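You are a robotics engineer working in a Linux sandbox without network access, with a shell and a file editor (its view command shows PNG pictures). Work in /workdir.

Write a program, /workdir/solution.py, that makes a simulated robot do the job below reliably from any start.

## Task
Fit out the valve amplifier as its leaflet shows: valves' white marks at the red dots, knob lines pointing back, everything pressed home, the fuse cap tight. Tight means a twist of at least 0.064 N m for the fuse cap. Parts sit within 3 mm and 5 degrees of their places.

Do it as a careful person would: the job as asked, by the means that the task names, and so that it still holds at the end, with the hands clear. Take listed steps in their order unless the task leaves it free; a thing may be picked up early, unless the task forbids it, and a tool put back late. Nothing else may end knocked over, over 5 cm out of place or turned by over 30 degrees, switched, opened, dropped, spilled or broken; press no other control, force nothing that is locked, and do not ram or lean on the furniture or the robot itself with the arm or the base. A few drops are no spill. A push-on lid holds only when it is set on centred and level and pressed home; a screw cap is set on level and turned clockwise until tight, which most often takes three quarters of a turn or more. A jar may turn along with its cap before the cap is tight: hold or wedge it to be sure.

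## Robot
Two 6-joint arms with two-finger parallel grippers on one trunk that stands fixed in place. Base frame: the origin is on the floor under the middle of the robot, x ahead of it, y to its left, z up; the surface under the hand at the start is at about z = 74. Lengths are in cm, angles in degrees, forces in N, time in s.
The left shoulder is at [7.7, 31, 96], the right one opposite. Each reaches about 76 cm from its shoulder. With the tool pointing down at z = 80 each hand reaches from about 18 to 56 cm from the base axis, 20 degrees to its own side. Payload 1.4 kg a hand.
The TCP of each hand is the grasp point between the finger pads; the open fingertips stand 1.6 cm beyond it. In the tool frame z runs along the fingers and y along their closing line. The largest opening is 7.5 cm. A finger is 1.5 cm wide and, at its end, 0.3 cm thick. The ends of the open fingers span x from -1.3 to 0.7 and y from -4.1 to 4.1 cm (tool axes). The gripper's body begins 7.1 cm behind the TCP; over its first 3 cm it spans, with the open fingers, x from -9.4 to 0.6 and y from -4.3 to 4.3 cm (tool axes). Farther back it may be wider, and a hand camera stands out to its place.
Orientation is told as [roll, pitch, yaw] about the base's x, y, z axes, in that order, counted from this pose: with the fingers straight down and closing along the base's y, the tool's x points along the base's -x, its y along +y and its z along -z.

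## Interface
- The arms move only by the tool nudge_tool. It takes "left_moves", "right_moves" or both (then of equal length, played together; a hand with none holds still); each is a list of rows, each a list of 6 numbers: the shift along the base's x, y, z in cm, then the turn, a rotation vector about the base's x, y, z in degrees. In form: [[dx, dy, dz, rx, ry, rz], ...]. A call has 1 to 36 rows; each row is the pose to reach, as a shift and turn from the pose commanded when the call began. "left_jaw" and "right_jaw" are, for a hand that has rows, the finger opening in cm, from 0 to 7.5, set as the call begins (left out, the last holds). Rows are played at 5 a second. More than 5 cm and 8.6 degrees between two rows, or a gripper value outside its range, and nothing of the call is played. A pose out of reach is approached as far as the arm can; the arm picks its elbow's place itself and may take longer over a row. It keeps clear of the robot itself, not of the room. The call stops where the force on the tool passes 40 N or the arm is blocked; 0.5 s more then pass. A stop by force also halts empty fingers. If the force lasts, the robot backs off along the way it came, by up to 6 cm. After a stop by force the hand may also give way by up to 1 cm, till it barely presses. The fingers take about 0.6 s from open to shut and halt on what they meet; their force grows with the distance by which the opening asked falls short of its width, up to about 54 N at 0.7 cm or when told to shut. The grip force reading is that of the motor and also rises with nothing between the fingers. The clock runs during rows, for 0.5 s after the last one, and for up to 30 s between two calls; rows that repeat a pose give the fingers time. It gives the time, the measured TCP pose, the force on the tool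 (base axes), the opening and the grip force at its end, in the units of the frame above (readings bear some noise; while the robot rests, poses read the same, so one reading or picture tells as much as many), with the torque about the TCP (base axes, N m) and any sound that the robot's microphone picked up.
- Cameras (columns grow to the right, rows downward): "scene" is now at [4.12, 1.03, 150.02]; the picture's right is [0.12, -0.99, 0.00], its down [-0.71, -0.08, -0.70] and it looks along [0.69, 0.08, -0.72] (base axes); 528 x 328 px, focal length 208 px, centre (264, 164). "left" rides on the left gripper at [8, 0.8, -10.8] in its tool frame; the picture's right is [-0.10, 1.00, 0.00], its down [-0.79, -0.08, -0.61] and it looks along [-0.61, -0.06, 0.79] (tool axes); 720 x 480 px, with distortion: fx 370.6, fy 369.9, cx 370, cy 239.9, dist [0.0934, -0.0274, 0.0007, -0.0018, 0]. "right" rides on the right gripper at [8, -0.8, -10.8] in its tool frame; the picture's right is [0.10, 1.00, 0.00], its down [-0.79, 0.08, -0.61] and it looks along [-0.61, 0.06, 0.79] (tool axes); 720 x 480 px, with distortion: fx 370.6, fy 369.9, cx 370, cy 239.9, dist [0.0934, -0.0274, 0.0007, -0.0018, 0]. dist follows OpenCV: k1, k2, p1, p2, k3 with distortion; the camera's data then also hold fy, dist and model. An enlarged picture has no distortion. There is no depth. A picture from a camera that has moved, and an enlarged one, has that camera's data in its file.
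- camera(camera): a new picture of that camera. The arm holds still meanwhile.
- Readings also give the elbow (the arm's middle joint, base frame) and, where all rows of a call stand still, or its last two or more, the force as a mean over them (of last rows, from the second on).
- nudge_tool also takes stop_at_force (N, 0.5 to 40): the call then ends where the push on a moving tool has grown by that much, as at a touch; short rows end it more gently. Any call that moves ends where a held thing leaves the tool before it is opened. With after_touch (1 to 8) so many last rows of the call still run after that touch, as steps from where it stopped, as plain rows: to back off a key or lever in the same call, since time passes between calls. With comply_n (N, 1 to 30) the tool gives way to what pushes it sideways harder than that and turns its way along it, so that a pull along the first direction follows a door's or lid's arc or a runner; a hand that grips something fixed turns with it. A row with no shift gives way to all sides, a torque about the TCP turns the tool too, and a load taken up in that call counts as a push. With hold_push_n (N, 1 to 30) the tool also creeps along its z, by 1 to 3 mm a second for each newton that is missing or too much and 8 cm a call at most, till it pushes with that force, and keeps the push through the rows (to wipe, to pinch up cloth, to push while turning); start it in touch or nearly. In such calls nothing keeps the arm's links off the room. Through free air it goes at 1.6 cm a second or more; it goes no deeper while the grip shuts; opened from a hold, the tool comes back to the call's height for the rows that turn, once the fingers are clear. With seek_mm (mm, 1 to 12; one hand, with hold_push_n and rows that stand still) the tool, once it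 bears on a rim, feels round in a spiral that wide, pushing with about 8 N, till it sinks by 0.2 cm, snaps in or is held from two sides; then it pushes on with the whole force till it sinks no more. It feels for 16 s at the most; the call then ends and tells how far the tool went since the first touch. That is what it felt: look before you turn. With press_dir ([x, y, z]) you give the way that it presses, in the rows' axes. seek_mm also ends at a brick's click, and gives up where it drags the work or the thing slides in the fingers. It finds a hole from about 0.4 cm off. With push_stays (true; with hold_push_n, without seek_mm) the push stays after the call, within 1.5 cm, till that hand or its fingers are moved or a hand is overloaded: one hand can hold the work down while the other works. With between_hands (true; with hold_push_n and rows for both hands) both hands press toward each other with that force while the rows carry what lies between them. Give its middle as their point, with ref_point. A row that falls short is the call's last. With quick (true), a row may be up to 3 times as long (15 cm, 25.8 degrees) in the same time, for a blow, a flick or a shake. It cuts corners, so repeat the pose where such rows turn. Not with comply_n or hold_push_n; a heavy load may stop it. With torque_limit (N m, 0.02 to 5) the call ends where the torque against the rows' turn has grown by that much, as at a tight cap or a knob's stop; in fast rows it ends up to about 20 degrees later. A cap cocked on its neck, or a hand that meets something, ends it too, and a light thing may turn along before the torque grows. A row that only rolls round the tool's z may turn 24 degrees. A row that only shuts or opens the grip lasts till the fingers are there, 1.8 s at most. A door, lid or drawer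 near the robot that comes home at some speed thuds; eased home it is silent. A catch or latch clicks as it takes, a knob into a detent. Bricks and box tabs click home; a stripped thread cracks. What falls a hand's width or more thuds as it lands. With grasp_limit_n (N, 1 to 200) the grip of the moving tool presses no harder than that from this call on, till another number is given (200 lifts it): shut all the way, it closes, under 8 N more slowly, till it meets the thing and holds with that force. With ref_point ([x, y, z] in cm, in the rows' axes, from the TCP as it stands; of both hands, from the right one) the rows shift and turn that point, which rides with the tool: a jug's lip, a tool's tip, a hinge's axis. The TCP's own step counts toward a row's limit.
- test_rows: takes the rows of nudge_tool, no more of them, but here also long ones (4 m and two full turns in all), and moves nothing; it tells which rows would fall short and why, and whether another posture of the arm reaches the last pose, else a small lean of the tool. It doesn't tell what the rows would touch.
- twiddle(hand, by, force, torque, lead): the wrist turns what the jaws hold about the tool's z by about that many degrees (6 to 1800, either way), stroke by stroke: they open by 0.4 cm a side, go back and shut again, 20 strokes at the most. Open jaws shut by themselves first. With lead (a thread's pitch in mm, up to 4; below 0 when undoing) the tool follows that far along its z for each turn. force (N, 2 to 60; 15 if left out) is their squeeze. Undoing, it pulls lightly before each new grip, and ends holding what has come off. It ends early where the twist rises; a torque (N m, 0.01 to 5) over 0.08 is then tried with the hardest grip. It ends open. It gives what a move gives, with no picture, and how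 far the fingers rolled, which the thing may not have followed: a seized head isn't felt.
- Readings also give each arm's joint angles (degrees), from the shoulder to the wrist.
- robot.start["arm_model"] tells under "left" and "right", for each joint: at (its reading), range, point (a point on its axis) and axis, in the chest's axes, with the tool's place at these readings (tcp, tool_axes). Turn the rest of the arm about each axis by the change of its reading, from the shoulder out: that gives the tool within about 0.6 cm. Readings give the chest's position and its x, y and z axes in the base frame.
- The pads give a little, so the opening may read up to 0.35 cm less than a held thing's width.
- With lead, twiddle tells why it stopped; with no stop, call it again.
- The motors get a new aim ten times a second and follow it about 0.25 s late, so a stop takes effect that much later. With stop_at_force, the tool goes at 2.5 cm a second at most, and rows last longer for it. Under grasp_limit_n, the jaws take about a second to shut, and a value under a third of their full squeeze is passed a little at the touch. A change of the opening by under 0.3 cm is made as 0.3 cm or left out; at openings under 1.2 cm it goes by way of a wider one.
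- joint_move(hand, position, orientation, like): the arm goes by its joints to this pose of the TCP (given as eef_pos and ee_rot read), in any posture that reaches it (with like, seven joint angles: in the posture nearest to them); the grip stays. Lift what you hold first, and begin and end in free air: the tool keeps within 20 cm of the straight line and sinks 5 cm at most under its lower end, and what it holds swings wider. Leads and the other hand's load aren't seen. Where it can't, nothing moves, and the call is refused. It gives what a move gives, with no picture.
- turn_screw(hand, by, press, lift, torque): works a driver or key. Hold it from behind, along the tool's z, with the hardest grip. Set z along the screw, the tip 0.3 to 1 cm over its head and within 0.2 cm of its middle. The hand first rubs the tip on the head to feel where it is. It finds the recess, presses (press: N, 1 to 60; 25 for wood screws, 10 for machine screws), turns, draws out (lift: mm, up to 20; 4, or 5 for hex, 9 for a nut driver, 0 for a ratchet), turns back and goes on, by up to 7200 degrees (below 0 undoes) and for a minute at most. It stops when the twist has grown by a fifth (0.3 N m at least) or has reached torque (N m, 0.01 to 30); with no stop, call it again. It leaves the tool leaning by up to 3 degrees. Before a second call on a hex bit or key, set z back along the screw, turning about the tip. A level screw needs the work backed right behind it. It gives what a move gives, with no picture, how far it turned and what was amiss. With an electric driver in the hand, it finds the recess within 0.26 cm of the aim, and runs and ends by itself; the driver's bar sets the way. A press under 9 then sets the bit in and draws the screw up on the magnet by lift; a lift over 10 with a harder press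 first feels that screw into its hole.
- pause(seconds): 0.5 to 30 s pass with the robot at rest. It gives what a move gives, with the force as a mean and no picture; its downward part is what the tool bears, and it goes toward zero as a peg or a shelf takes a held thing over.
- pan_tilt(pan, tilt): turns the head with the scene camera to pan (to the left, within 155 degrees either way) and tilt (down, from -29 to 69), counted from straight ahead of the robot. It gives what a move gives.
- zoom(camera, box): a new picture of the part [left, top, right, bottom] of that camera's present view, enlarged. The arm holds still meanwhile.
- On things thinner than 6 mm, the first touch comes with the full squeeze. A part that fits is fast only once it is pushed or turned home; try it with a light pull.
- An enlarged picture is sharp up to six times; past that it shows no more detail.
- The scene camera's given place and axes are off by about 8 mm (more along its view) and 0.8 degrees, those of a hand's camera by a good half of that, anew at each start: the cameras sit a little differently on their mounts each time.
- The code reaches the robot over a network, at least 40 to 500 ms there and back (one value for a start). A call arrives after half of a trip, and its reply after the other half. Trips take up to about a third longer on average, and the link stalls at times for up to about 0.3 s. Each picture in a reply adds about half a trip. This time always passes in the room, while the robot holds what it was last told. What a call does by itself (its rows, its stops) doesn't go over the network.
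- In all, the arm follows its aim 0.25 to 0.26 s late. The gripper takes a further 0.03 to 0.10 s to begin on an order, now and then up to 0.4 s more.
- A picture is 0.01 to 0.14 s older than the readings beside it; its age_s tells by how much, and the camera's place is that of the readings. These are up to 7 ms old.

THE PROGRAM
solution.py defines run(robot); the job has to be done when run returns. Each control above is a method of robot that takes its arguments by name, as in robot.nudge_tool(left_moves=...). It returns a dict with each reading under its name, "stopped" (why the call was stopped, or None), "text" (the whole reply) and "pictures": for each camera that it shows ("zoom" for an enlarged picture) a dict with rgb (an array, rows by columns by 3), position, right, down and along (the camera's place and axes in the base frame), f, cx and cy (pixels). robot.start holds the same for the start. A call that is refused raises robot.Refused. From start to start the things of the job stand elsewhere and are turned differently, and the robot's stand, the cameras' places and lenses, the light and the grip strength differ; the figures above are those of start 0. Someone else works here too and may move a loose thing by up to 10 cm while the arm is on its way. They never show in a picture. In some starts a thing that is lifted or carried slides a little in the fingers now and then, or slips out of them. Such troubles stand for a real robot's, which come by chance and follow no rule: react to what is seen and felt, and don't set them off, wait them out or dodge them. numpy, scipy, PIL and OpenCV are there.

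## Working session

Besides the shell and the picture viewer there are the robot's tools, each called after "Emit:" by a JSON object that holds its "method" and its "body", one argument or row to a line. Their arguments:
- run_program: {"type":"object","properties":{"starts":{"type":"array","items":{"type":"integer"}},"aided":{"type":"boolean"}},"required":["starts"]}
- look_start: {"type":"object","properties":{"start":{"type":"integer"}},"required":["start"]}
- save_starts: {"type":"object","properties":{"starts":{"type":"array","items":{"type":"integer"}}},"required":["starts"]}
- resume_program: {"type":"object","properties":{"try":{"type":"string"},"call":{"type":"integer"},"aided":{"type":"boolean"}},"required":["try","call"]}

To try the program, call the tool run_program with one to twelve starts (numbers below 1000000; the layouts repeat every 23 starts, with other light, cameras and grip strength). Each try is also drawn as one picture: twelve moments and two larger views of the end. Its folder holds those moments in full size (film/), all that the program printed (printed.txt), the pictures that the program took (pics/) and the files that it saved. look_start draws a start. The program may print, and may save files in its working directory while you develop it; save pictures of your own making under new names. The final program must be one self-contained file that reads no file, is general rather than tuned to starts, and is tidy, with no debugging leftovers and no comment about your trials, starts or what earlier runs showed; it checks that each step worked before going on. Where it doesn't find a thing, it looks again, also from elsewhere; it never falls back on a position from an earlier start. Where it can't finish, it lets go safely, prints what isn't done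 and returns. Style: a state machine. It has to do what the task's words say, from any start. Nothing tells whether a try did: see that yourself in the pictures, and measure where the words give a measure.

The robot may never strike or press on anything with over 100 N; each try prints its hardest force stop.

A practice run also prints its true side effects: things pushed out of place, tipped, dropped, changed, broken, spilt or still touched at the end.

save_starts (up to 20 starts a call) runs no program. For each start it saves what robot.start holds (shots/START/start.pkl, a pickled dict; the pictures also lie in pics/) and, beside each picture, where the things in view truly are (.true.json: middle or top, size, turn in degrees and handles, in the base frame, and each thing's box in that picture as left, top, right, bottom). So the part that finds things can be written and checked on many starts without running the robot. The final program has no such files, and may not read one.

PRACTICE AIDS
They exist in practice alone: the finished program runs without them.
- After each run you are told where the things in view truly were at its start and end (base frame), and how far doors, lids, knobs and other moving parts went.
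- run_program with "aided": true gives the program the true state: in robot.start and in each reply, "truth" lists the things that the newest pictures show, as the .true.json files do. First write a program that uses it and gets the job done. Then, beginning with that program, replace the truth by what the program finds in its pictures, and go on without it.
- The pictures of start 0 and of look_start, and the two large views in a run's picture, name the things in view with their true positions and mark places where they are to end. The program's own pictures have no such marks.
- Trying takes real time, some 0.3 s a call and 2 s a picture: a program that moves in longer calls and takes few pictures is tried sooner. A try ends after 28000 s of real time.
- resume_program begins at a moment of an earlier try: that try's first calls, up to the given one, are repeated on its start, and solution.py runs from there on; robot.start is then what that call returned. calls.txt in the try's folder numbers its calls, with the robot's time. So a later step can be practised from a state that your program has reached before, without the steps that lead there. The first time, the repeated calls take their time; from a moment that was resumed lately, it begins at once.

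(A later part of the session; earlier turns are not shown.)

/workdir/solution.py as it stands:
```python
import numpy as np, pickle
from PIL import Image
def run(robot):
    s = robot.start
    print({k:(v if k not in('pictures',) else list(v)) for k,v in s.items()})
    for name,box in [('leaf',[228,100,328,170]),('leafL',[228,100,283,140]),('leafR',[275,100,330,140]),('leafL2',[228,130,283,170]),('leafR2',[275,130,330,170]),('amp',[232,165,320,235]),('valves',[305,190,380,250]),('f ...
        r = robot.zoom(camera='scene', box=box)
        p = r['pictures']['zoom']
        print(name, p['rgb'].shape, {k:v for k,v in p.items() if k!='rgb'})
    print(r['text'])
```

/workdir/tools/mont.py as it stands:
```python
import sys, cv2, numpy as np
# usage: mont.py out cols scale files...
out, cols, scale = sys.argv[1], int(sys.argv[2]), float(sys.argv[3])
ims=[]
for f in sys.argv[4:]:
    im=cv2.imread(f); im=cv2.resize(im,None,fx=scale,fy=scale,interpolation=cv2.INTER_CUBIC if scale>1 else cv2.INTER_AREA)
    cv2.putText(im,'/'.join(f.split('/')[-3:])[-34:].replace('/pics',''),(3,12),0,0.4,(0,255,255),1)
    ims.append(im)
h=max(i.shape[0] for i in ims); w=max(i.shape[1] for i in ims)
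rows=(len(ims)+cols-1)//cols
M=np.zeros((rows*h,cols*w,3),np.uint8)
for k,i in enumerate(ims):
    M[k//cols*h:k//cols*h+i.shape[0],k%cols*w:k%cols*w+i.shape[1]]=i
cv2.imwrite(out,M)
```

View /workdir/view/a.png

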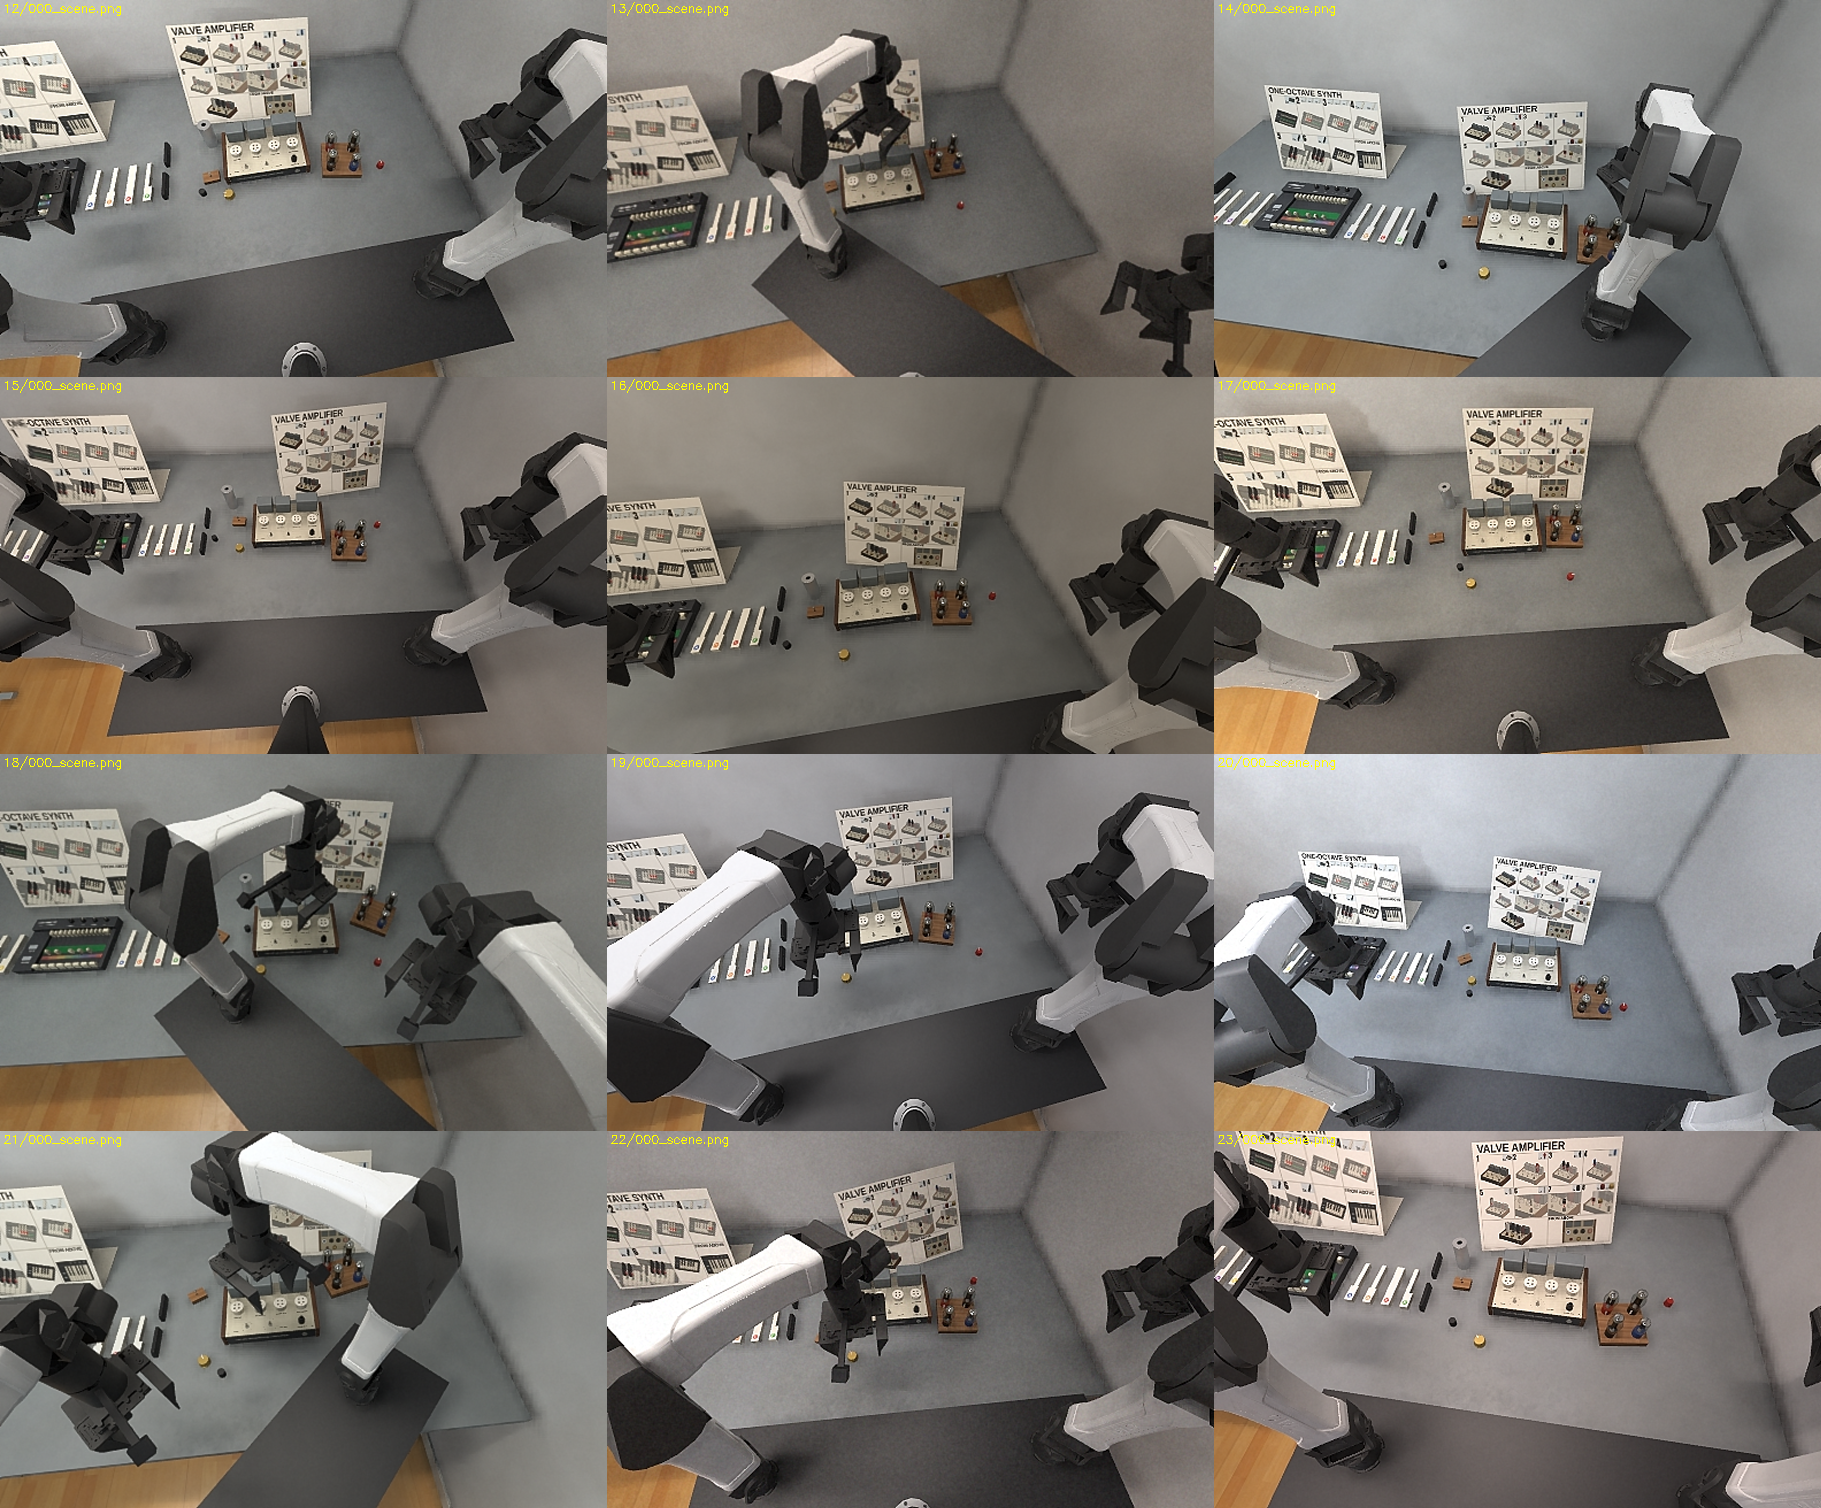

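```bash
cd /workdir; mkdir -p src; cat > src/kin.py <<'EOF'
import math
import numpy as np
import cv2
from scipy import ndimage, optimize
from scipy.spatial.transform import Rotation

# ---------------------------------------------------------------- geometry

UP = np.array([0.0, 0.0, 1.0])
TOOL_DOWN = np.diag([-1.0, 1.0, -1.0])


def vec(*values):
    return np.array(values, float)


def unit(v):
    return v / np.linalg.norm(v, axis=-1, keepdims=True)


def wrap(degrees):
    return (degrees + 180.0) % 360.0 - 180.0


def rot(rotvec):
    """Rotation matrix of a rotation vector in degrees."""
    return cv2.Rodrigues(np.radians(np.asarray(rotvec, float)))[0]


def rotvec(matrix):
    return Rotation.from_matrix(matrix).as_rotvec(degrees=True)


def rot_z(degrees):
    c, s = math.cos(math.radians(degrees)), math.sin(math.radians(degrees))
    return np.array([[c, -s, 0], [s, c, 0], [0, 0, 1.0]])


def rot_y(degrees):
    c, s = math.cos(math.radians(degrees)), math.sin(math.radians(degrees))
    return np.array([[c, 0, s], [0, 1.0, 0], [-s, 0, c]])


def rot_x(degrees):
    c, s = math.cos(math.radians(degrees)), math.sin(math.radians(degrees))
    return np.array([[1.0, 0, 0], [0, c, -s], [0, s, c]])


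def pose(position=(0, 0, 0), rotation=None):
    T = np.eye(4)
    T[:3, 3] = position
    if rotation is not None:
        T[:3, :3] = rotation
    return T


def inverse(T):
    return pose(-T[:3, :3].T @ T[:3, 3], T[:3, :3].T)


def apply(T, points):
    return np.asarray(points, float) @ T[:3, :3].T + T[:3, 3]


def shifted(T, shift):
    return pose(T[:3, 3] + shift, T[:3, :3])


def difference(goal, start):
    """Shift and turn (base axes) that lead from one pose to another."""
    return np.r_[goal[:3, 3] - start[:3, 3], rotvec(goal[:3, :3] @ start[:3, :3].T)]


def stepped(T, step):
    return pose(T[:3, 3] + step[:3], rot(step[3:]) @ T[:3, :3])


def hand_rotation(heading, lean):
    """Jaws level, the camera behind the fingers looking toward heading, fingers leaning that way."""
    return rot_z(heading) @ rot_y(-lean) @ TOOL_DOWN


# -------------------------------------------------------------- kinematics

class Kinematics:
    """Closed-form model of one arm, with its lengths taken from the robot's arm model."""

    def __init__(self, model, chest):
        keep = [0, 1, 3, 4, 5, 6]
        point = np.array(model["point"], float)[keep] + chest
        axis = np.array(model["axis"], float)[keep]
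        at = np.array(model["at"], float)[keep]
        self.limits = np.array(model["range"], float)[keep]
        self.foot = vec(point[0, 0], point[0, 1], point[1, 2])
        self.side = float(np.sign(axis[0, 2]))
        self.offset = np.linalg.norm(point[1, :2] - point[0, :2])
        self.upper = np.linalg.norm(point[2] - point[1])
        fore = point[3] - point[2]
        self.fore = np.linalg.norm(fore)
        self.crank = at[1] + at[2] - math.degrees(math.atan2(np.hypot(*fore[:2]), fore[2]))
        self.wrist = np.linalg.norm(np.cross(point[4] - point[3], axis[4]))
        centre = point[4] - axis[4] * np.dot(point[4] - point[3], axis[4])
        self.reach = np.array(model["tool_axes"], float) @ (np.array(model["tcp"]) + chest - centre)
        self.reach[1] = 0.0

    def frames(self, q):
        """Points and axes of the six joints, and the tool's pose."""
        plane = rot_z(self.side * q[0])
        across, up = plane[:, 1], UP
        shoulder = self.foot + self.offset * plane[:, 0]
        elbow = shoulder + self.upper * (plane @ rot_y(q[1]))[:, 2]
        wrist = elbow + self.fore * (plane @ rot_y(q[1] + q[2] - self.crank))[:, 2]
        link = plane @ rot_y(q[1] + q[2] + q[3])
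        centre = wrist + self.wrist * link[:, 2]
        R = link @ rot_x(self.side * (q[4] - 90.0)) @ rot_z(q[5] * self.side)
        points = np.array([self.foot, shoulder, elbow, wrist, centre, centre])
        axes = np.array([self.side * up, across, across, across, self.side * link[:, 0], self.side * R[:, 2]])
        return points, axes, pose(centre + R @ self.reach, R)

    def solve(self, T):
        """Joint angles (elbow up) for a tool pose, or None where it is out of reach."""
        R = T[:3, :3]
        centre = T[:3, 3] - R @ self.reach - self.foot
        heading = math.degrees(math.atan2(centre[1], centre[0]))
        local = rot_z(-heading) @ R
        swing = -math.degrees(math.asin(np.clip(local[1, 2], -1, 1)))
        pitch = math.degrees(math.atan2(local[0, 2], local[2, 2])) % 360.0
        last = (rot_y(pitch) @ rot_x(swing)).T @ local
        roll = math.degrees(math.atan2(last[1, 0], last[0, 0]))
        out = math.hypot(centre[0], centre[1]) - self.offset - self.wrist * math.sin(math.radians(pitch))
        high = centre[2] - self.wrist * math.cos(math.radians(pitch))
        span = math.hypot(out, high)
        cosine = (span ** 2 - self.upper ** 2 - self.fore ** 2) / (2 * self.upper * self.fore)
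        if abs(cosine) > 1:
            return None
        bend = math.acos(cosine)
        lift = math.degrees(math.atan2(out, high) - math.atan2(self.fore * math.sin(bend),
                                                               self.upper + self.fore * cosine))
        elbow = math.degrees(bend) + self.crank
        return vec(self.side * heading, lift, elbow, pitch - lift - elbow, 90 + self.side * swing,
                   self.side * roll)

    def jacobian(self, q):
        """Shift (cm) and turn (degrees) of the tool for a degree at each joint."""
        points, axes, T = self.frames(q)
        return np.vstack([np.radians(np.cross(axes, T[:3, 3] - points)).T, axes.T])
EOF
cat > /tmp/t.py <<'EOF'
import sys; sys.path.insert(0,'/workdir/src')
from kin import *
import pickle
np.set_printoptions(precision=2,suppress=True,linewidth=160)
for s in [0,10,21]:
  st=pickle.load(open(f'/workdir/shots/{s}/start.pkl','rb'))
  for h in ['left','right']:
    m=st['arm_model'][h]
    k=Kinematics(m,np.array([0,0,96.]))
    q=np.array(m['at'])[[0,1,3,4,5,6]]
    P,A,T=k.frames(q)
    print(h,k.offset,k.upper,k.fore,k.crank,k.wrist,k.reach)
    print(A-np.array(m['axis'])[[0,1,3,4,5,6]] if s==0 else '')
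    print(T[:3,3],st[h+'_eef_pos'],(T[:3,:3].T-np.array(m['tool_axes'])).ravel())
    R=Rotation.from_euler('xyz',st[h+'_ee_rot'],degrees=True).as_matrix()@TOOL_DOWN
    print(k.solve(pose(st[h+'_eef_pos'],R)),q)
EOF
python3 /tmp/t.py
```

```text
left 2.0019240744843443 26.39638990468204 25.221504713240247 13.76498122303336 7.399062751227357 [ 4.39  0.   16.62]
[[-0. -0.  0.]
 [-0. -0.  0.]
 [-0. -0.  0.]
 [-0. -0.  0.]
 [-0.  0.  0.]
 [ 0. -0.  0.]]
[27.19 44.84 98.85] [27.19, 44.85, 98.84] [ 0. -0. -0. -0.  0.  0. -0.  0. -0.]
[-29.86   4.88  97.61  77.21  90.52 -29.67] [-29.85   4.9   97.57  77.26  90.52 -29.64]
right 1.9961212388028942 26.39786733810139 25.219528147846063 13.75508273369779 7.399739722525439 [ 4.39  0.   16.62]
[[ 0.  0.  0.]
 [-0.  0.  0.]
 [-0.  0.  0.]
 [-0.  0.  0.]
 [-0. -0. -0.]
 [ 0.  0.  0.]]
[ 25.37 -47.54  98.84] [25.37, -47.54, 98.84] [ 0. -0. -0. -0. -0.  0.  0.  0.  0.]
[-36.33   4.7   97.77  77.14  90.2  -36.23] [-36.35   4.66  97.8   77.11  90.16 -36.28]
left 2.0030227157973024 26.400428026833207 25.22706681324644 13.748287402594201 7.399070907050146 [ 4.4   0.   16.62]

[28.92 31.69 99.  ] [28.91, 31.7, 99.0] [0. 0. 0. 0. 0. 0. 0. 0. 0.]
[ -3.22   0.27 102.06  77.64  90.4   -3.82] [ -3.22   0.33 102.01  77.67  90.38  -3.79]
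right 2.0 26.39800560648475 25.222095472026115 13.756218677236191 7.4002050617245825 [ 4.4   0.   16.63]

[ 30.85 -30.14  88.51] [30.86, -30.15, 88.52] [-0.  0. -0.  0. -0.  0.  0.  0. -0.]
[ -0.17   7.89 118.12  53.29  90.2   -0.27] [ -0.17   7.86 118.17  53.25  90.17  -0.25]
left 2.0000999975001243 26.40529871067548 25.220923853023304 13.75752983556869 7.401868908153207 [ 4.4   0.   16.64]

[27.17 -0.15 99.17] [27.17, -0.14, 99.18] [ 0. -0. -0. -0. -0. -0.  0. -0.  0.]
[49.53 28.25 66.5  84.94 89.6  49.33] [49.53 28.25 66.52 84.9  89.58 49.32]
right 2.002023975880409 26.404457956943556 25.224577300720032 13.768780928715188 7.4071401859478145 [ 4.4   0.   16.63]

[ 26.79 -28.83 102.88] [26.79, -28.81, 102.88] [ 0.  0.  0.  0. -0. -0. -0. -0.  0.]
[ 2.54 -3.3  96.7  86.79 89.69  2.34] [ 2.45 -3.31 96.71 86.79 89.65  2.3 ]
```

```bash
cd /workdir; ls
cat > mk.sh <<'EOF'
#!/bin/bash
# concatenate parts into solution.py
cd /workdir
out=""
for f in "$@"; do cat $f; echo; echo; done > solution.py
python3 -m py_compile solution.py
EOF
chmod +x mk.sh; mkdir -p exp; cat > exp/base.py <<'EOF'
import pickle, time
np.set_printoptions(precision=2,suppress=True,linewidth=200)
def read_pose(r,h):
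    return pose(r[h+'_eef_pos'],Rotation.from_euler('xyz',r[h+'_ee_rot'],degrees=True).as_matrix()@TOOL_DOWN)
LOG=[]
class XArm:
    def __init__(s,robot,h):
        s.robot=robot; s.h=h; s.r=robot.start
        m=robot.start.get('arm_model') or pickle.load(open('/workdir/shots/0/start.pkl','rb'))['arm_model']
        s.k=Kinematics(m[h],np.array([0,0,96.]))
        s.cmd=read_pose(s.r,h)
    @property
    def T(s): return read_pose(s.r,s.h)
    @property
    def q(s): return np.array(s.r[s.h+'_joint angles'])[[0,1,3,4,5,6]]
    def note(s,r,tag=''):
        s.r=r
        d=difference(s.T,s.cmd)
        qc=s.k.solve(s.cmd); qm=s.k.solve(s.T)
        LOG.append(dict(tag=tag,h=s.h,cmd=s.cmd.copy(),r={k:v for k,v in r.items() if k!='pictures'}))
        print(f"{tag:8s} t={r['time']:.1f} {s.h[0]} p={s.T[:3,3]} err={d} dq={(qm-qc) if qc is not None and qm is not None else None} F={r[s.h+'_wrist_force']} M={r[s.h+'_torque']} o={r[s.h+'_opening']} g={r[s.h+'_finger_force']}", r['stopped'] or '', list(r['pictures']))
        return r
    def go(s,T,jaw=None,step=3.0,hold=0,tag='go',**kw):
        d=difference(T,s.cmd)
        n=max(1,int(np.ceil(max(np.linalg.norm(d[:3])/step,np.linalg.norm(d[3:])/7.0))))
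        rows=[list(map(float,d*(i+1)/n)) for i in range(n)]+[list(map(float,d))]*hold
        a={s.h+'_moves':rows}
        if jaw is not None: a[s.h+'_jaw']=jaw
        r=s.robot.nudge_tool(**a,**kw)
        s.cmd=T.copy()
        return s.note(r,tag)
    def by(s,*d,**kw):
        return s.go(stepped(s.cmd,np.array(list(d)+[0]*(6-len(d)),float)),**kw)
def save():
    pickle.dump(LOG,open('log.pkl','wb'))
EOF
cat > exp/e1.py <<'EOF'
def run(robot):
    R=XArm(robot,'right'); L=XArm(robot,'left')
    t=time.time()
    r=R.by(0,0,0)
    print(r['text'], time.time()-t)
    print(robot.test_rows(right_moves=[[20,40,-5,0,-20,30],[40,40,-5,0,-20,30]])['text'])
    # look at amp
    R.go(pose([35,-20,99],hand_rotation(20,10)))
    R.go(pose([48,-3,92],hand_rotation(25,20)))
    robot.camera(camera='right')
    for i in range(8): R.by(0.1,0,0,tag='+x')
    for i in range(8): R.by(-0.1,0,0,tag='-x')
    for i in range(8): R.by(0,0.1,0,tag='+y')
    for i in range(8): R.by(0,-0.1,0,tag='-y')
    for i in range(6): R.by(0,0,-0.1,tag='-z')
    for i in range(6): R.by(0,0,0.1,tag='+z')
    R.note(robot.pause(seconds=3),'pause')
    robot.camera(camera='right')
    robot.camera(camera='scene')
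    save()
EOF
./mk.sh src/kin.py exp/base.py exp/e1.py
```

```text
pics
runs
shots
solution.py
src
start0
tools
view
```

Emit:
{"method": "run_program", "body": {
  "starts": [0],
  "aided": true
}}

```text
start 0: the program ran to its end; ended at 59 s after 52 calls; force stops 0; side effects: none; picture: runs/004_start0/film.png
truly, at the start (base frame, cm): small driver valve middle [44.7, -25.1, 79.0], turned -37.0 degrees; black output valve middle [43.7, -18.0, 79.9], turned -52.0 degrees; black output valve middle [51.8, -24.2, 79.9], turned -122.0 degrees; red rectifier valve middle [50.8, -17.0, 79.6], turned -102.0 degrees; valve shield middle [62.6, 26.3, 78.8], turned -112.0 degrees; fuse cap middle [41.5, 24.3, 75.1], turned -111.0 degrees; large knob middle [36.9, 15.9, 74.9], turned -51.0 degrees; small knob middle [57.2, -35.2, 74.9], turned -96.0 degrees; black key middle [48.2, 34.0, 75.3], turned -89.0 degrees; white high c key middle [50.7, 44.4, 74.8], turned -91.0 degrees; white d key middle [50.7, 49.8, 74.8], turned -92.0 degrees; white f key middle [50.7, 39.0, 74.8], turned -91.0 degrees; white a key middle [50.7, 55.2, 74.8], turned -92.0 degrees; black key middle [60.0, 34.0, 75.3], turned -88.0 degrees; fuse block middle [54.7, 24.8, 74.8], turned -90.0 degrees; valve block middle [47.8, -21.1, 75.0], turned -82.0 degrees
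truly, at the end (base frame, cm): glass fuse middle [54.7, 24.8, 76.0], turned -90.0 degrees; small driver valve middle [44.7, -25.1, 79.0], turned -37.0 degrees; black output valve middle [43.7, -18.0, 79.9], turned -52.0 degrees; black output valve middle [51.8, -24.2, 79.9], turned -122.0 degrees; red rectifier valve middle [50.8, -17.0, 79.6], turned -102.0 degrees; valve shield middle [62.6, 26.3, 78.8], turned -112.0 degrees; fuse cap middle [41.5, 24.3, 75.1], turned -111.0 degrees; large knob middle [36.9, 15.9, 74.9], turned -51.0 degrees; valve amplifier middle [54.0, 2.0, 79.7], turned -90.0 degrees; valve block middle [47.8, -21.1, 75.0], turned -82.0 degrees; fuse block middle [54.7, 24.8, 74.8], turned -90.0 degrees; black key middle [48.2, 34.0, 75.3], turned -89.0 degrees; white high c key middle [50.7, 44.4, 74.8], turned -91.0 degrees; white d key middle [50.7, 49.8, 74.8], turned -92.0 degrees; white f key middle [50.7, 39.0, 74.8], turned -91.0 degrees; white a key middle [50.7, 55.2, 74.8], turned -92.0 degrees
7.85 -2.79 91.47] err=[-0.15  0.21 -0.53 -0.25  0.76  0.33] dq=[ 0.22  0.95 -0.58  0.41 -0.23 -0.04] F=[3.3, 2.5, 0.0] M=[0.02, 0.06, 0.0] o=7.49 g=0.0  []
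-z       t=42.0 r p=[47.84 -2.79 91.41] err=[-0.16  0.21 -0.49 -0.25  0.76  0.33] dq=[ 0.23  0.93 -0.64  0.48 -0.23 -0.03] F=[3.2, 2.2, -0.2] M=[-0.01, 0.04, 0.01] o=7.49 g=0.2  []
-z       t=43.0 r p=[47.82 -2.8  91.34] err=[-0.18  0.2  -0.46 -0.25  0.76  0.23] dq=[ 0.23  0.87 -0.59  0.51 -0.19  0.07] F=[3.4, 2.7, 1.0] M=[0.0, 0.06, 0.0] o=7.49 g=0.0  []
-z       t=44.1 r p=[47.81 -2.81 91.18] err=[-0.19  0.19 -0.52 -0.3   0.85  0.23] dq=[ 0.23  0.95 -0.62  0.55 -0.21  0.07] F=[2.8, 3.6, 0.6] M=[0.01, -0.03, -0.01] o=7.49 g=0.1  []
-z       t=45.2 r p=[47.8  -2.85 90.99] err=[-0.2   0.15 -0.61 -0.34  0.95  0.23] dq=[ 0.19  0.98 -0.48  0.48 -0.23  0.03] F=[3.0, 2.7, 0.6] M=[0.02, 0.07, -0.05] o=7.49 g=0.0  []
-z       t=46.2 r p=[47.81 -2.82 90.94] err=[-0.19  0.18 -0.56 -0.3   0.85  0.23] dq=[ 0.22  0.93 -0.5   0.44 -0.21  0.06] F=[3.5, 1.9, 0.1] M=[0.04, 0.06, 0.02] o=7.49 g=0.0  []
-z       t=47.3 r p=[47.85 -2.82 90.86] err=[-0.15  0.18 -0.54 -0.25  0.76  0.23] dq=[ 0.2   0.91 -0.49  0.36 -0.21  0.03] F=[3.5, 2.6, 0.7] M=[-0.01, 0.07, -0.02] o=7.49 g=0.1  []
+z       t=48.3 r p=[47.85 -2.82 90.86] err=[-0.15  0.18 -0.64 -0.25  0.76  0.23] dq=[ 0.2   0.9  -0.24  0.12 -0.21  0.03] F=[2.0, 0.9, 0.4] M=[0.0, 0.06, -0.02] o=7.49 g=0.0  []
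+z       t=49.4 r p=[47.86 -2.85 90.88] err=[-0.14  0.15 -0.72 -0.25  0.76  0.23] dq=[ 0.16  0.86  0.01 -0.09 -0.22 -0.  ] F=[1.1, 0.7, -0.3] M=[0.04, 0.01, -0.02] o=7.49 g=0.1  []
+z       t=50.4 r p=[47.86 -2.86 90.88] err=[-0.14  0.14 -0.82 -0.25  0.76  0.23] dq=[ 0.15  0.83  0.29 -0.34 -0.22 -0.01] F=[0.9, 0.9, -1.1] M=[0.02, 0.03, -0.01] o=7.49 g=0.1  []
+z       t=51.5 r p=[47.83 -2.89 90.91] err=[-0.17  0.11 -0.89 -0.3   0.85  0.23] dq=[ 0.13  0.82  0.45 -0.4  -0.24 -0.02] F=[-0.1, -0.5, -1.7] M=[0.0, -0.03, -0.01] o=7.49 g=0.0  []
+z       t=52.5 r p=[47.85 -2.85 91.06] err=[-0.15  0.15 -0.84 -0.25  0.76  0.23] dq=[ 0.17  0.81  0.38 -0.41 -0.21  0.  ] F=[-0.4, -0.5, -1.1] M=[0.05, 0.0, -0.02] o=7.49 g=0.0  []
+z       t=53.7 r p=[47.84 -2.85 91.21] err=[-0.16  0.15 -0.79 -0.25  0.76  0.23] dq=[ 0.17  0.78  0.31 -0.31 -0.21  0.01] F=[1.5, 2.0, -0.4] M=[0.0, 0.01, 0.0] o=7.49 g=0.1  []
pause    t=57.5 r p=[47.85 -2.85 91.23] err=[-0.15  0.15 -0.77 -0.25  0.76  0.23] dq=[ 0.17  0.81  0.21 -0.24 -0.21  0.  ] F=[0.4, 0.8, -1.1] M=[0.03, 0.01, -0.02] o=7.49 g=0.1  []
```

```bash
cd /workdir; d=$(ls -d runs/*|tail -1); cut -c1-230 $d/printed.txt; ls $d $d/pics | head -30
```

```text
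go       t=0.9 r p=[ 25.37 -47.54  98.83] err=[ 0.    0.   -0.01 -0.   -0.1  -0.  ] dq=[-0.03 -0.07  0.09 -0.09 -0.06 -0.03] F=[0.2, 0.4, 1.1] M=[-0.02, 0.01, 0.01] o=7.49 g=0.1  []
time: 0.9
left_eef_pos: [27.19, 44.85, 98.84]
left_ee_rot: [0.6, 0.0, 0.2]
left_wrist_force: [-0.1, 0.0, 0.6]
left_mean force: [0.33, -0.1, -0.05]
left_torque: [-0.02, 0.01, -0.04]
left_opening: 7.49
left_finger_force: 0.1
left_joint angles: [-29.8, 4.9, 0.0, 97.6, 77.3, 90.5, -29.6]
left_elbow: [9.7, 32.1, 122.29]
right_eef_pos: [25.37, -47.54, 98.83]
right_ee_rot: [-0.4, -0.3, -0.1]
right_wrist_force: [0.2, 0.4, 1.1]
right_mean force: [-0.18, -0.01, -0.43]
right_torque: [-0.02, 0.01, 0.01]
right_opening: 7.49
right_finger_force: 0.1
right_joint angles: [-36.3, 4.7, 0.0, 97.8, 77.1, 90.2, -36.3]
right_elbow: [9.3, -32.51, 122.29]
right joints allow a turn about the tool's z of: [160.0, -80.0]
chest position: [0.02, -0.01, 96.0]
chest axes: [[1.0, 0.0, 0.0], [0.0, 1.0, 0.0], [0.0, 0.0, 1.0]]
head pan, tilt: [6.7, 45.9] 0.40740346908569336
right hand would fall short: row 2 (row 2: the arm can't take that pose from this posture; short by 11.5 cm and 0.0 degrees; no clear posture reaches the last pose from here)
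go       t=4.1 r p=[ 34.83 -20.14  99.19] err=[-0.17 -0.14  0.19  0.18  0.38 -0.05] dq=[-0.3  -0.15 -0.26  0.72 -0.33 -0.19] F=[-3.7, -2.3, -2.7] M=[0.06, 0.0, 0.06] o=7.49 g=0.1  []
go       t=6.5 r p=[47.96 -3.05 92.28] err=[-0.04 -0.05  0.28  0.47 -0.33  0.4 ] dq=[-0.11 -0.89  0.99 -0.66 -0.38 -0.41] F=[-6.6, -5.0, -2.0] M=[0.03, -0.02, 0.03] o=7.49 g=0.1  []
+x       t=8.1 r p=[48.09 -2.96 92.29] err=[-0.01  0.04  0.29  0.51 -0.42  0.4 ] dq=[-0.04 -0.79  0.81 -0.68 -0.34 -0.35] F=[-4.1, -2.1, -0.6] M=[0.05, -0.02, 0.04] o=7.49 g=0.1  []
+x       t=9.2 r p=[48.13 -2.93 92.34] err=[-0.07  0.07  0.34  0.51 -0.42  0.4 ] dq=[ 0.03 -0.89  0.88 -0.64 -0.31 -0.28] F=[-7.8, -5.0, -2.6] M=[0.04, -0.07, 0.02] o=7.49 g=0.2  []
+x       t=10.2 r p=[48.28 -2.92 92.31] err=[-0.02  0.08  0.31  0.51 -0.42  0.3 ] dq=[ 0.01 -0.74  0.7  -0.6  -0.29 -0.21] F=[-3.9, -2.9, -1.0] M=[0.05, -0.01, 0.04] o=7.49 g=0.2  []
+x       t=11.3 r p=[48.37 -2.85 92.38] err=[-0.03  0.15  0.38  0.51 -0.42  0.3 ] dq=[ 0.09 -0.63  0.34 -0.35 -0.26 -0.13] F=[-6.9, -5.3, -1.9] M=[0.01, -0.06, 0.0] o=7.49 g=0.1  []
+x       t=12.3 r p=[48.47 -2.93 92.37] err=[-0.03  0.07  0.37  0.51 -0.42  0.2 ] dq=[ 0.01 -0.78  0.63 -0.49 -0.25 -0.11] F=[-4.2, -2.1, -1.4] M=[0.03, -0.02, 0.0] o=7.49 g=0.1  []
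+x       t=13.4 r p=[48.58 -2.91 92.37] err=[-0.02  0.09  0.37  0.51 -0.42  0.2 ] dq=[ 0.02 -0.72  0.53 -0.44 -0.25 -0.1 ] F=[-5.1, -2.4, -1.8] M=[0.05, -0.04, 0.0] o=7.49 g=0.1  []
+x       t=14.4 r p=[48.68 -2.85 92.41] err=[-0.02  0.15  0.41  0.55 -0.52  0.2 ] dq=[ 0.09 -0.74  0.5  -0.49 -0.22 -0.04] F=[-3.6, -2.8, -1.0] M=[0.05, 0.03, 0.0] o=7.49 g=0.2  []
+x       t=15.5 r p=[48.76 -2.85 92.37] err=[-0.04  0.15  0.37  0.51 -0.42  0.2 ] dq=[ 0.1  -0.67  0.44 -0.41 -0.23 -0.03] F=[-3.9, -2.8, -1.8] M=[0.01, -0.05, 0.01] o=7.49 g=0.1  []
-x       t=16.5 r p=[48.75 -2.83 92.39] err=[ 0.05  0.17  0.39  0.55 -0.52  0.2 ] dq=[ 0.06 -0.51  0.13 -0.35 -0.22 -0.07] F=[0.2, -0.4, 1.0] M=[0.03, 0.01, 0.02] o=7.49 g=0.1  []
-x       t=17.6 r p=[48.59 -2.88 92.21] err=[-0.01  0.12  0.21  0.3  -0.19  0.17] dq=[ 0.07 -0.22 -0.03 -0.07 -0.17 -0.04] F=[2.9, 0.7, 1.5] M=[0.05, 0.02, -0.01] o=7.49 g=0.1  []
-x       t=18.6 r p=[48.54 -2.81 92.22] err=[ 0.04  0.19  0.22  0.3  -0.19  0.27] dq=[ 0.1   0.05 -0.54  0.16 -0.19 -0.11] F=[1.8, -0.1, 0.3] M=[0.0, 0.03, 0.01] o=7.49 g=0.0  []
-x       t=19.7 r p=[48.35 -2.97 91.79] err=[-0.05  0.03 -0.21 -0.08  0.4   0.23] dq=[ 0.    0.41 -0.31  0.27 -0.22 -0.17] F=[2.6, 1.6, 0.5] M=[0.0, 0.02, 0.01] o=7.49 g=0.1  []
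-x       t=20.7 r p=[48.17 -3.01 91.51] err=[-0.13 -0.01 -0.49 -0.25  0.76  0.33] dq=[-0.01  0.62 -0.09  0.24 -0.3  -0.25] F=[3.9, 2.4, -0.1] M=[0.04, 0.01, 0.05] o=7.49 g=0.1  []
-x       t=21.8 r p=[48.08 -3.05 91.36] err=[-0.12 -0.05 -0.64 -0.3   0.85  0.33] dq=[-0.06  0.68  0.12  0.06 -0.33 -0.3 ] F=[4.4, 2.8, 0.5] M=[-0.01, 0.02, 0.0] o=7.49 g=0.0  []
-x       t=22.9 r p=[47.99 -3.03 91.32] err=[-0.11 -0.03 -0.68 -0.34  0.94  0.43] dq=[-0.05  0.88 -0.14  0.22 -0.38 -0.38] F=[4.5, 2.9, 0.2] M=[0.0, 0.01, 0.03] o=7.49 g=0.1  []
-x       t=24.0 r p=[47.91 -3.08 91.34] err=[-0.09 -0.08 -0.66 -0.47  1.    0.4 ] dq=[-0.09  1.   -0.41  0.49 -0.3  -0.41] F=[3.9, 2.3, 0.9] M=[-0.02, 0.06, 0.02] o=7.49 g=0.1  []
+y       t=25.1 r p=[47.91 -3.05 91.33] err=[-0.09 -0.15 -0.67 -0.34  0.94  0.43] dq=[-0.18  0.72  0.12  0.12 -0.42 -0.51] F=[3.9, 1.5, 0.6] M=[0.0, 0.02, 0.04] o=7.49 g=0.1  []
+y       t=26.1 r p=[47.9  -3.05 91.34] err=[-0.1  -0.25 -0.66 -0.34  0.94  0.43] dq=[-0.28  0.51  0.46 -0.02 -0.45 -0.59] F=[2.4, 1.1, 0.4] M=[0.01, 0.04, 0.03] o=7.49 g=0.1  []
+y       t=27.2 r p=[47.84 -2.94 91.34] err=[-0.16 -0.24 -0.66 -0.34  0.95  0.33] dq=[-0.23  0.36  0.72 -0.12 -0.4  -0.45] F=[1.1, -0.5, -1.0] M=[0.0, 0.05, 0.0] o=7.49 g=0.0  []
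+y       t=28.2 r p=[47.91 -2.83 91.49] err=[-0.09 -0.23 -0.51 -0.25  0.76  0.33] dq=[-0.25  0.32  0.49 -0.05 -0.39 -0.48] F=[-0.9, -1.5, -0.9] M=[0.01, -0.01, 0.06] o=7.49 g=0.1  []
+y       t=29.3 r p=[48.01 -2.61 91.83] err=[ 0.01 -0.11 -0.17  0.09  0.26  0.37] dq=[-0.2   0.02  0.33 -0.2  -0.39 -0.46] F=[-3.0, -2.6, -1.5] M=[0.05, 0.02, 0.05] o=7.49 g=0.1  []
+y       t=30.3 r p=[47.98 -2.56 91.83] err=[-0.02 -0.16 -0.17  0.17  0.3   0.4 ] dq=[-0.27 -0.18  0.68 -0.37 -0.52 -0.52] F=[-1.9, -1.7, -1.6] M=[0.03, 0.03, 0.02] o=7.49 g=0.1  []
+y       t=31.4 r p=[47.94 -2.4  91.89] err=[-0.06 -0.1  -0.11  0.21  0.21  0.4 ] dq=[-0.17 -0.31  0.79 -0.44 -0.47 -0.44] F=[-3.1, -1.6, -0.8] M=[0.03, -0.02, 0.02] o=7.49 g=0.1  []
+y       t=32.4 r p=[48.07 -2.3  92.23] err=[ 0.07 -0.1   0.23  0.38 -0.15  0.4 ] dq=[-0.24 -0.44  0.3  -0.23 -0.44 -0.52] F=[-3.0, -1.9, -0.6] M=[0.02, -0.01, 0.08] o=7.49 g=0.1  []
-y       t=33.5 r p=[48.07 -2.31 92.25] err=[ 0.07 -0.01  0.25  0.42 -0.24  0.4 ] dq=[-0.15 -0.4   0.21 -0.27 -0.39 -0.44] F=[-0.8, -1.2, 0.0] M=[0.02, 0.03, 0.04] o=7.49 g=0.0  []
-y       t=34.6 r p=[48.08 -2.33 92.25] err=[ 0.08  0.07  0.25  0.42 -0.24  0.4 ] dq=[-0.07 -0.22 -0.11 -0.12 -0.37 -0.37] F=[2.0, 1.3, 0.6] M=[0.02, 0.01, 0.05] o=7.49 g=0.1  []
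-y       t=35.7 r p=[48.09 -2.34 92.24] err=[ 0.09  0.16  0.24  0.38 -0.15  0.4 ] dq=[ 0.    0.12 -0.7   0.23 -0.36 -0.3 ] F=[0.2, -0.2, 0.9] M=[0.02, 0.03, 0.04] o=7.49 g=0.1  []
-y       t=36.7 r p=[48.1  -2.38 92.18] err=[ 0.1   0.22  0.18  0.34 -0.06  0.3 ] dq=[ 0.05  0.39 -1.05  0.42 -0.32 -0.15] F=[2.6, 0.5, 0.3] M=[0.02, -0.01, 0.01] o=7.49 g=0.0  []
-y       t=37.8 r p=[47.93 -2.62 91.86] err=[-0.07  0.08 -0.14  0.04  0.35  0.27] dq=[ 0.04  0.3  -0.25  0.21 -0.29 -0.14] F=[3.0, 2.4, 1.0] M=[0.02, 0.03, -0.01] o=7.49 g=0.0  []
-y       t=38.9 r p=[47.82 -2.73 91.52] err=[-0.18  0.07 -0.48 -0.13  0.71  0.27] dq=[ 0.08  0.47  0.17  0.03 -0.33 -0.08] F=[3.2, 2.1, 0.6] M=[0.01, 0.06, -0.03] o=7.49 g=0.0  []
-y       t=39.9 r p=[47.82 -2.73 91.51] err=[-0.18  0.17 -0.49 -0.17  0.8   0.27] dq=[ 0.17  0.79 -0.39  0.36 -0.31  0.01] F=[2.6, 1.7, 0.2] M=[-0.02, 0.05, -0.01] o=7.49 g=0.0  []
-y       t=40.9 r p=[47.85 -2.79 91.47] err=[-0.15  0.21 -0.53 -0.25  0.76  0.33] dq=[ 0.22  0.95 -0.58  0.41 -0.23 -0.04] F=[3.3, 2.5, 0.0] M=[0.02, 0.06, 0.0] o=7.49 g=0.0  []
-z       t=42.0 r p=[47.84 -2.79 91.41] err=[-0.16  0.21 -0.49 -0.25  0.76  0.33] dq=[ 0.23  0.93 -0.64  0.48 -0.23 -0.03] F=[3.2, 2.2, -0.2] M=[-0.01, 0.04, 0.01] o=7.49 g=0.2  []
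-z       t=43.0 r p=[47.82 -2.8  91.34] err=[-0.18  0.2  -0.46 -0.25  0.76  0.23] dq=[ 0.23  0.87 -0.59  0.51 -0.19  0.07] F=[3.4, 2.7, 1.0] M=[0.0, 0.06, 0.0] o=7.49 g=0.0  []
-z       t=44.1 r p=[47.81 -2.81 91.18] err=[-0.19  0.19 -0.52 -0.3   0.85  0.23] dq=[ 0.23  0.95 -0.62  0.55 -0.21  0.07] F=[2.8, 3.6, 0.6] M=[0.01, -0.03, -0.01] o=7.49 g=0.1  []
-z       t=45.2 r p=[47.8  -2.85 90.99] err=[-0.2   0.15 -0.61 -0.34  0.95  0.23] dq=[ 0.19  0.98 -0.48  0.48 -0.23  0.03] F=[3.0, 2.7, 0.6] M=[0.02, 0.07, -0.05] o=7.49 g=0.0  []
-z       t=46.2 r p=[47.81 -2.82 90.94] err=[-0.19  0.18 -0.56 -0.3   0.85  0.23] dq=[ 0.22  0.93 -0.5   0.44 -0.21  0.06] F=[3.5, 1.9, 0.1] M=[0.04, 0.06, 0.02] o=7.49 g=0.0  []
-z       t=47.3 r p=[47.85 -2.82 90.86] err=[-0.15  0.18 -0.54 -0.25  0.76  0.23] dq=[ 0.2   0.91 -0.49  0.36 -0.21  0.03] F=[3.5, 2.6, 0.7] M=[-0.01, 0.07, -0.02] o=7.49 g=0.1  []
+z       t=48.3 r p=[47.85 -2.82 90.86] err=[-0.15  0.18 -0.64 -0.25  0.76  0.23] dq=[ 0.2   0.9  -0.24  0.12 -0.21  0.03] F=[2.0, 0.9, 0.4] M=[0.0, 0.06, -0.02] o=7.49 g=0.0  []
+z       t=49.4 r p=[47.86 -2.85 90.88] err=[-0.14  0.15 -0.72 -0.25  0.76  0.23] dq=[ 0.16  0.86  0.01 -0.09 -0.22 -0.  ] F=[1.1, 0.7, -0.3] M=[0.04, 0.01, -0.02] o=7.49 g=0.1  []
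+z       t=50.4 r p=[47.86 -2.86 90.88] err=[-0.14  0.14 -0.82 -0.25  0.76  0.23] dq=[ 0.15  0.83  0.29 -0.34 -0.22 -0.01] F=[0.9, 0.9, -1.1] M=[0.02, 0.03, -0.01] o=7.49 g=0.1  []
+z       t=51.5 r p=[47.83 -2.89 90.91] err=[-0.17  0.11 -0.89 -0.3   0.85  0.23] dq=[ 0.13  0.82  0.45 -0.4  -0.24 -0.02] F=[-0.1, -0.5, -1.7] M=[0.0, -0.03, -0.01] o=7.49 g=0.0  []
+z       t=52.5 r p=[47.85 -2.85 91.06] err=[-0.15  0.15 -0.84 -0.25  0.76  0.23] dq=[ 0.17  0.81  0.38 -0.41 -0.21  0.  ] F=[-0.4, -0.5, -1.1] M=[0.05, 0.0, -0.02] o=7.49 g=0.0  []
+z       t=53.7 r p=[47.84 -2.85 91.21] err=[-0.16  0.15 -0.79 -0.25  0.76  0.23] dq=[ 0.17  0.78  0.31 -0.31 -0.21  0.01] F=[1.5, 2.0, -0.4] M=[0.0, 0.01, 0.0] o=7.49 g=0.1  []
pause    t=57.5 r p=[47.85 -2.85 91.23] err=[-0.15  0.15 -0.77 -0.25  0.76  0.23] dq=[ 0.17  0.81  0.21 -0.24 -0.21  0.  ] F=[0.4, 0.8, -1.1] M=[0.03, 0.01, -0.02] o=7.49 g=0.1  []
runs/004_start0:
calls.txt
film
film.png
log.pkl
pics
printed.txt
solution.py

runs/004_start0/pics:
000_left.json
000_left.png
000_right.json
000_right.png
000_scene.json
000_scene.png
006_right.json
006_right.png
061_right.json
061_right.png
062_scene.json
062_scene.png
```

```bash
cd /workdir; P=runs/004_start0/pics; python3 tools/mont.py view/a.png 2 1.2 $P/006_right.png $P/062_scene.png; head -8 runs/004_start0/calls.txt | cut -c1-200; cat $P/006_right.json
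```

```text
1 0.9 s nudge_tool
2 1.2 s test_rows
3 4.1 s nudge_tool
4 6.5 s nudge_tool
5 6.9 s camera
6 8.1 s nudge_tool
7 9.2 s nudge_tool
8 10.2 s nudge_tool
{"position": [38.07, -8.67, 99.71], "right": [-0.5091, 0.8602, -0.0287], "down": [0.4399, 0.2888, 0.8503], "along": [0.7398, 0.4203, -0.5255], "f": 370.6, "cx": 370.0, "cy": 239.9, "fy": 369.9, "dist": [0.0934, -0.0274, 0.0007, -0.0018, 0], "model": "radial", "age_s": 0.04}
```

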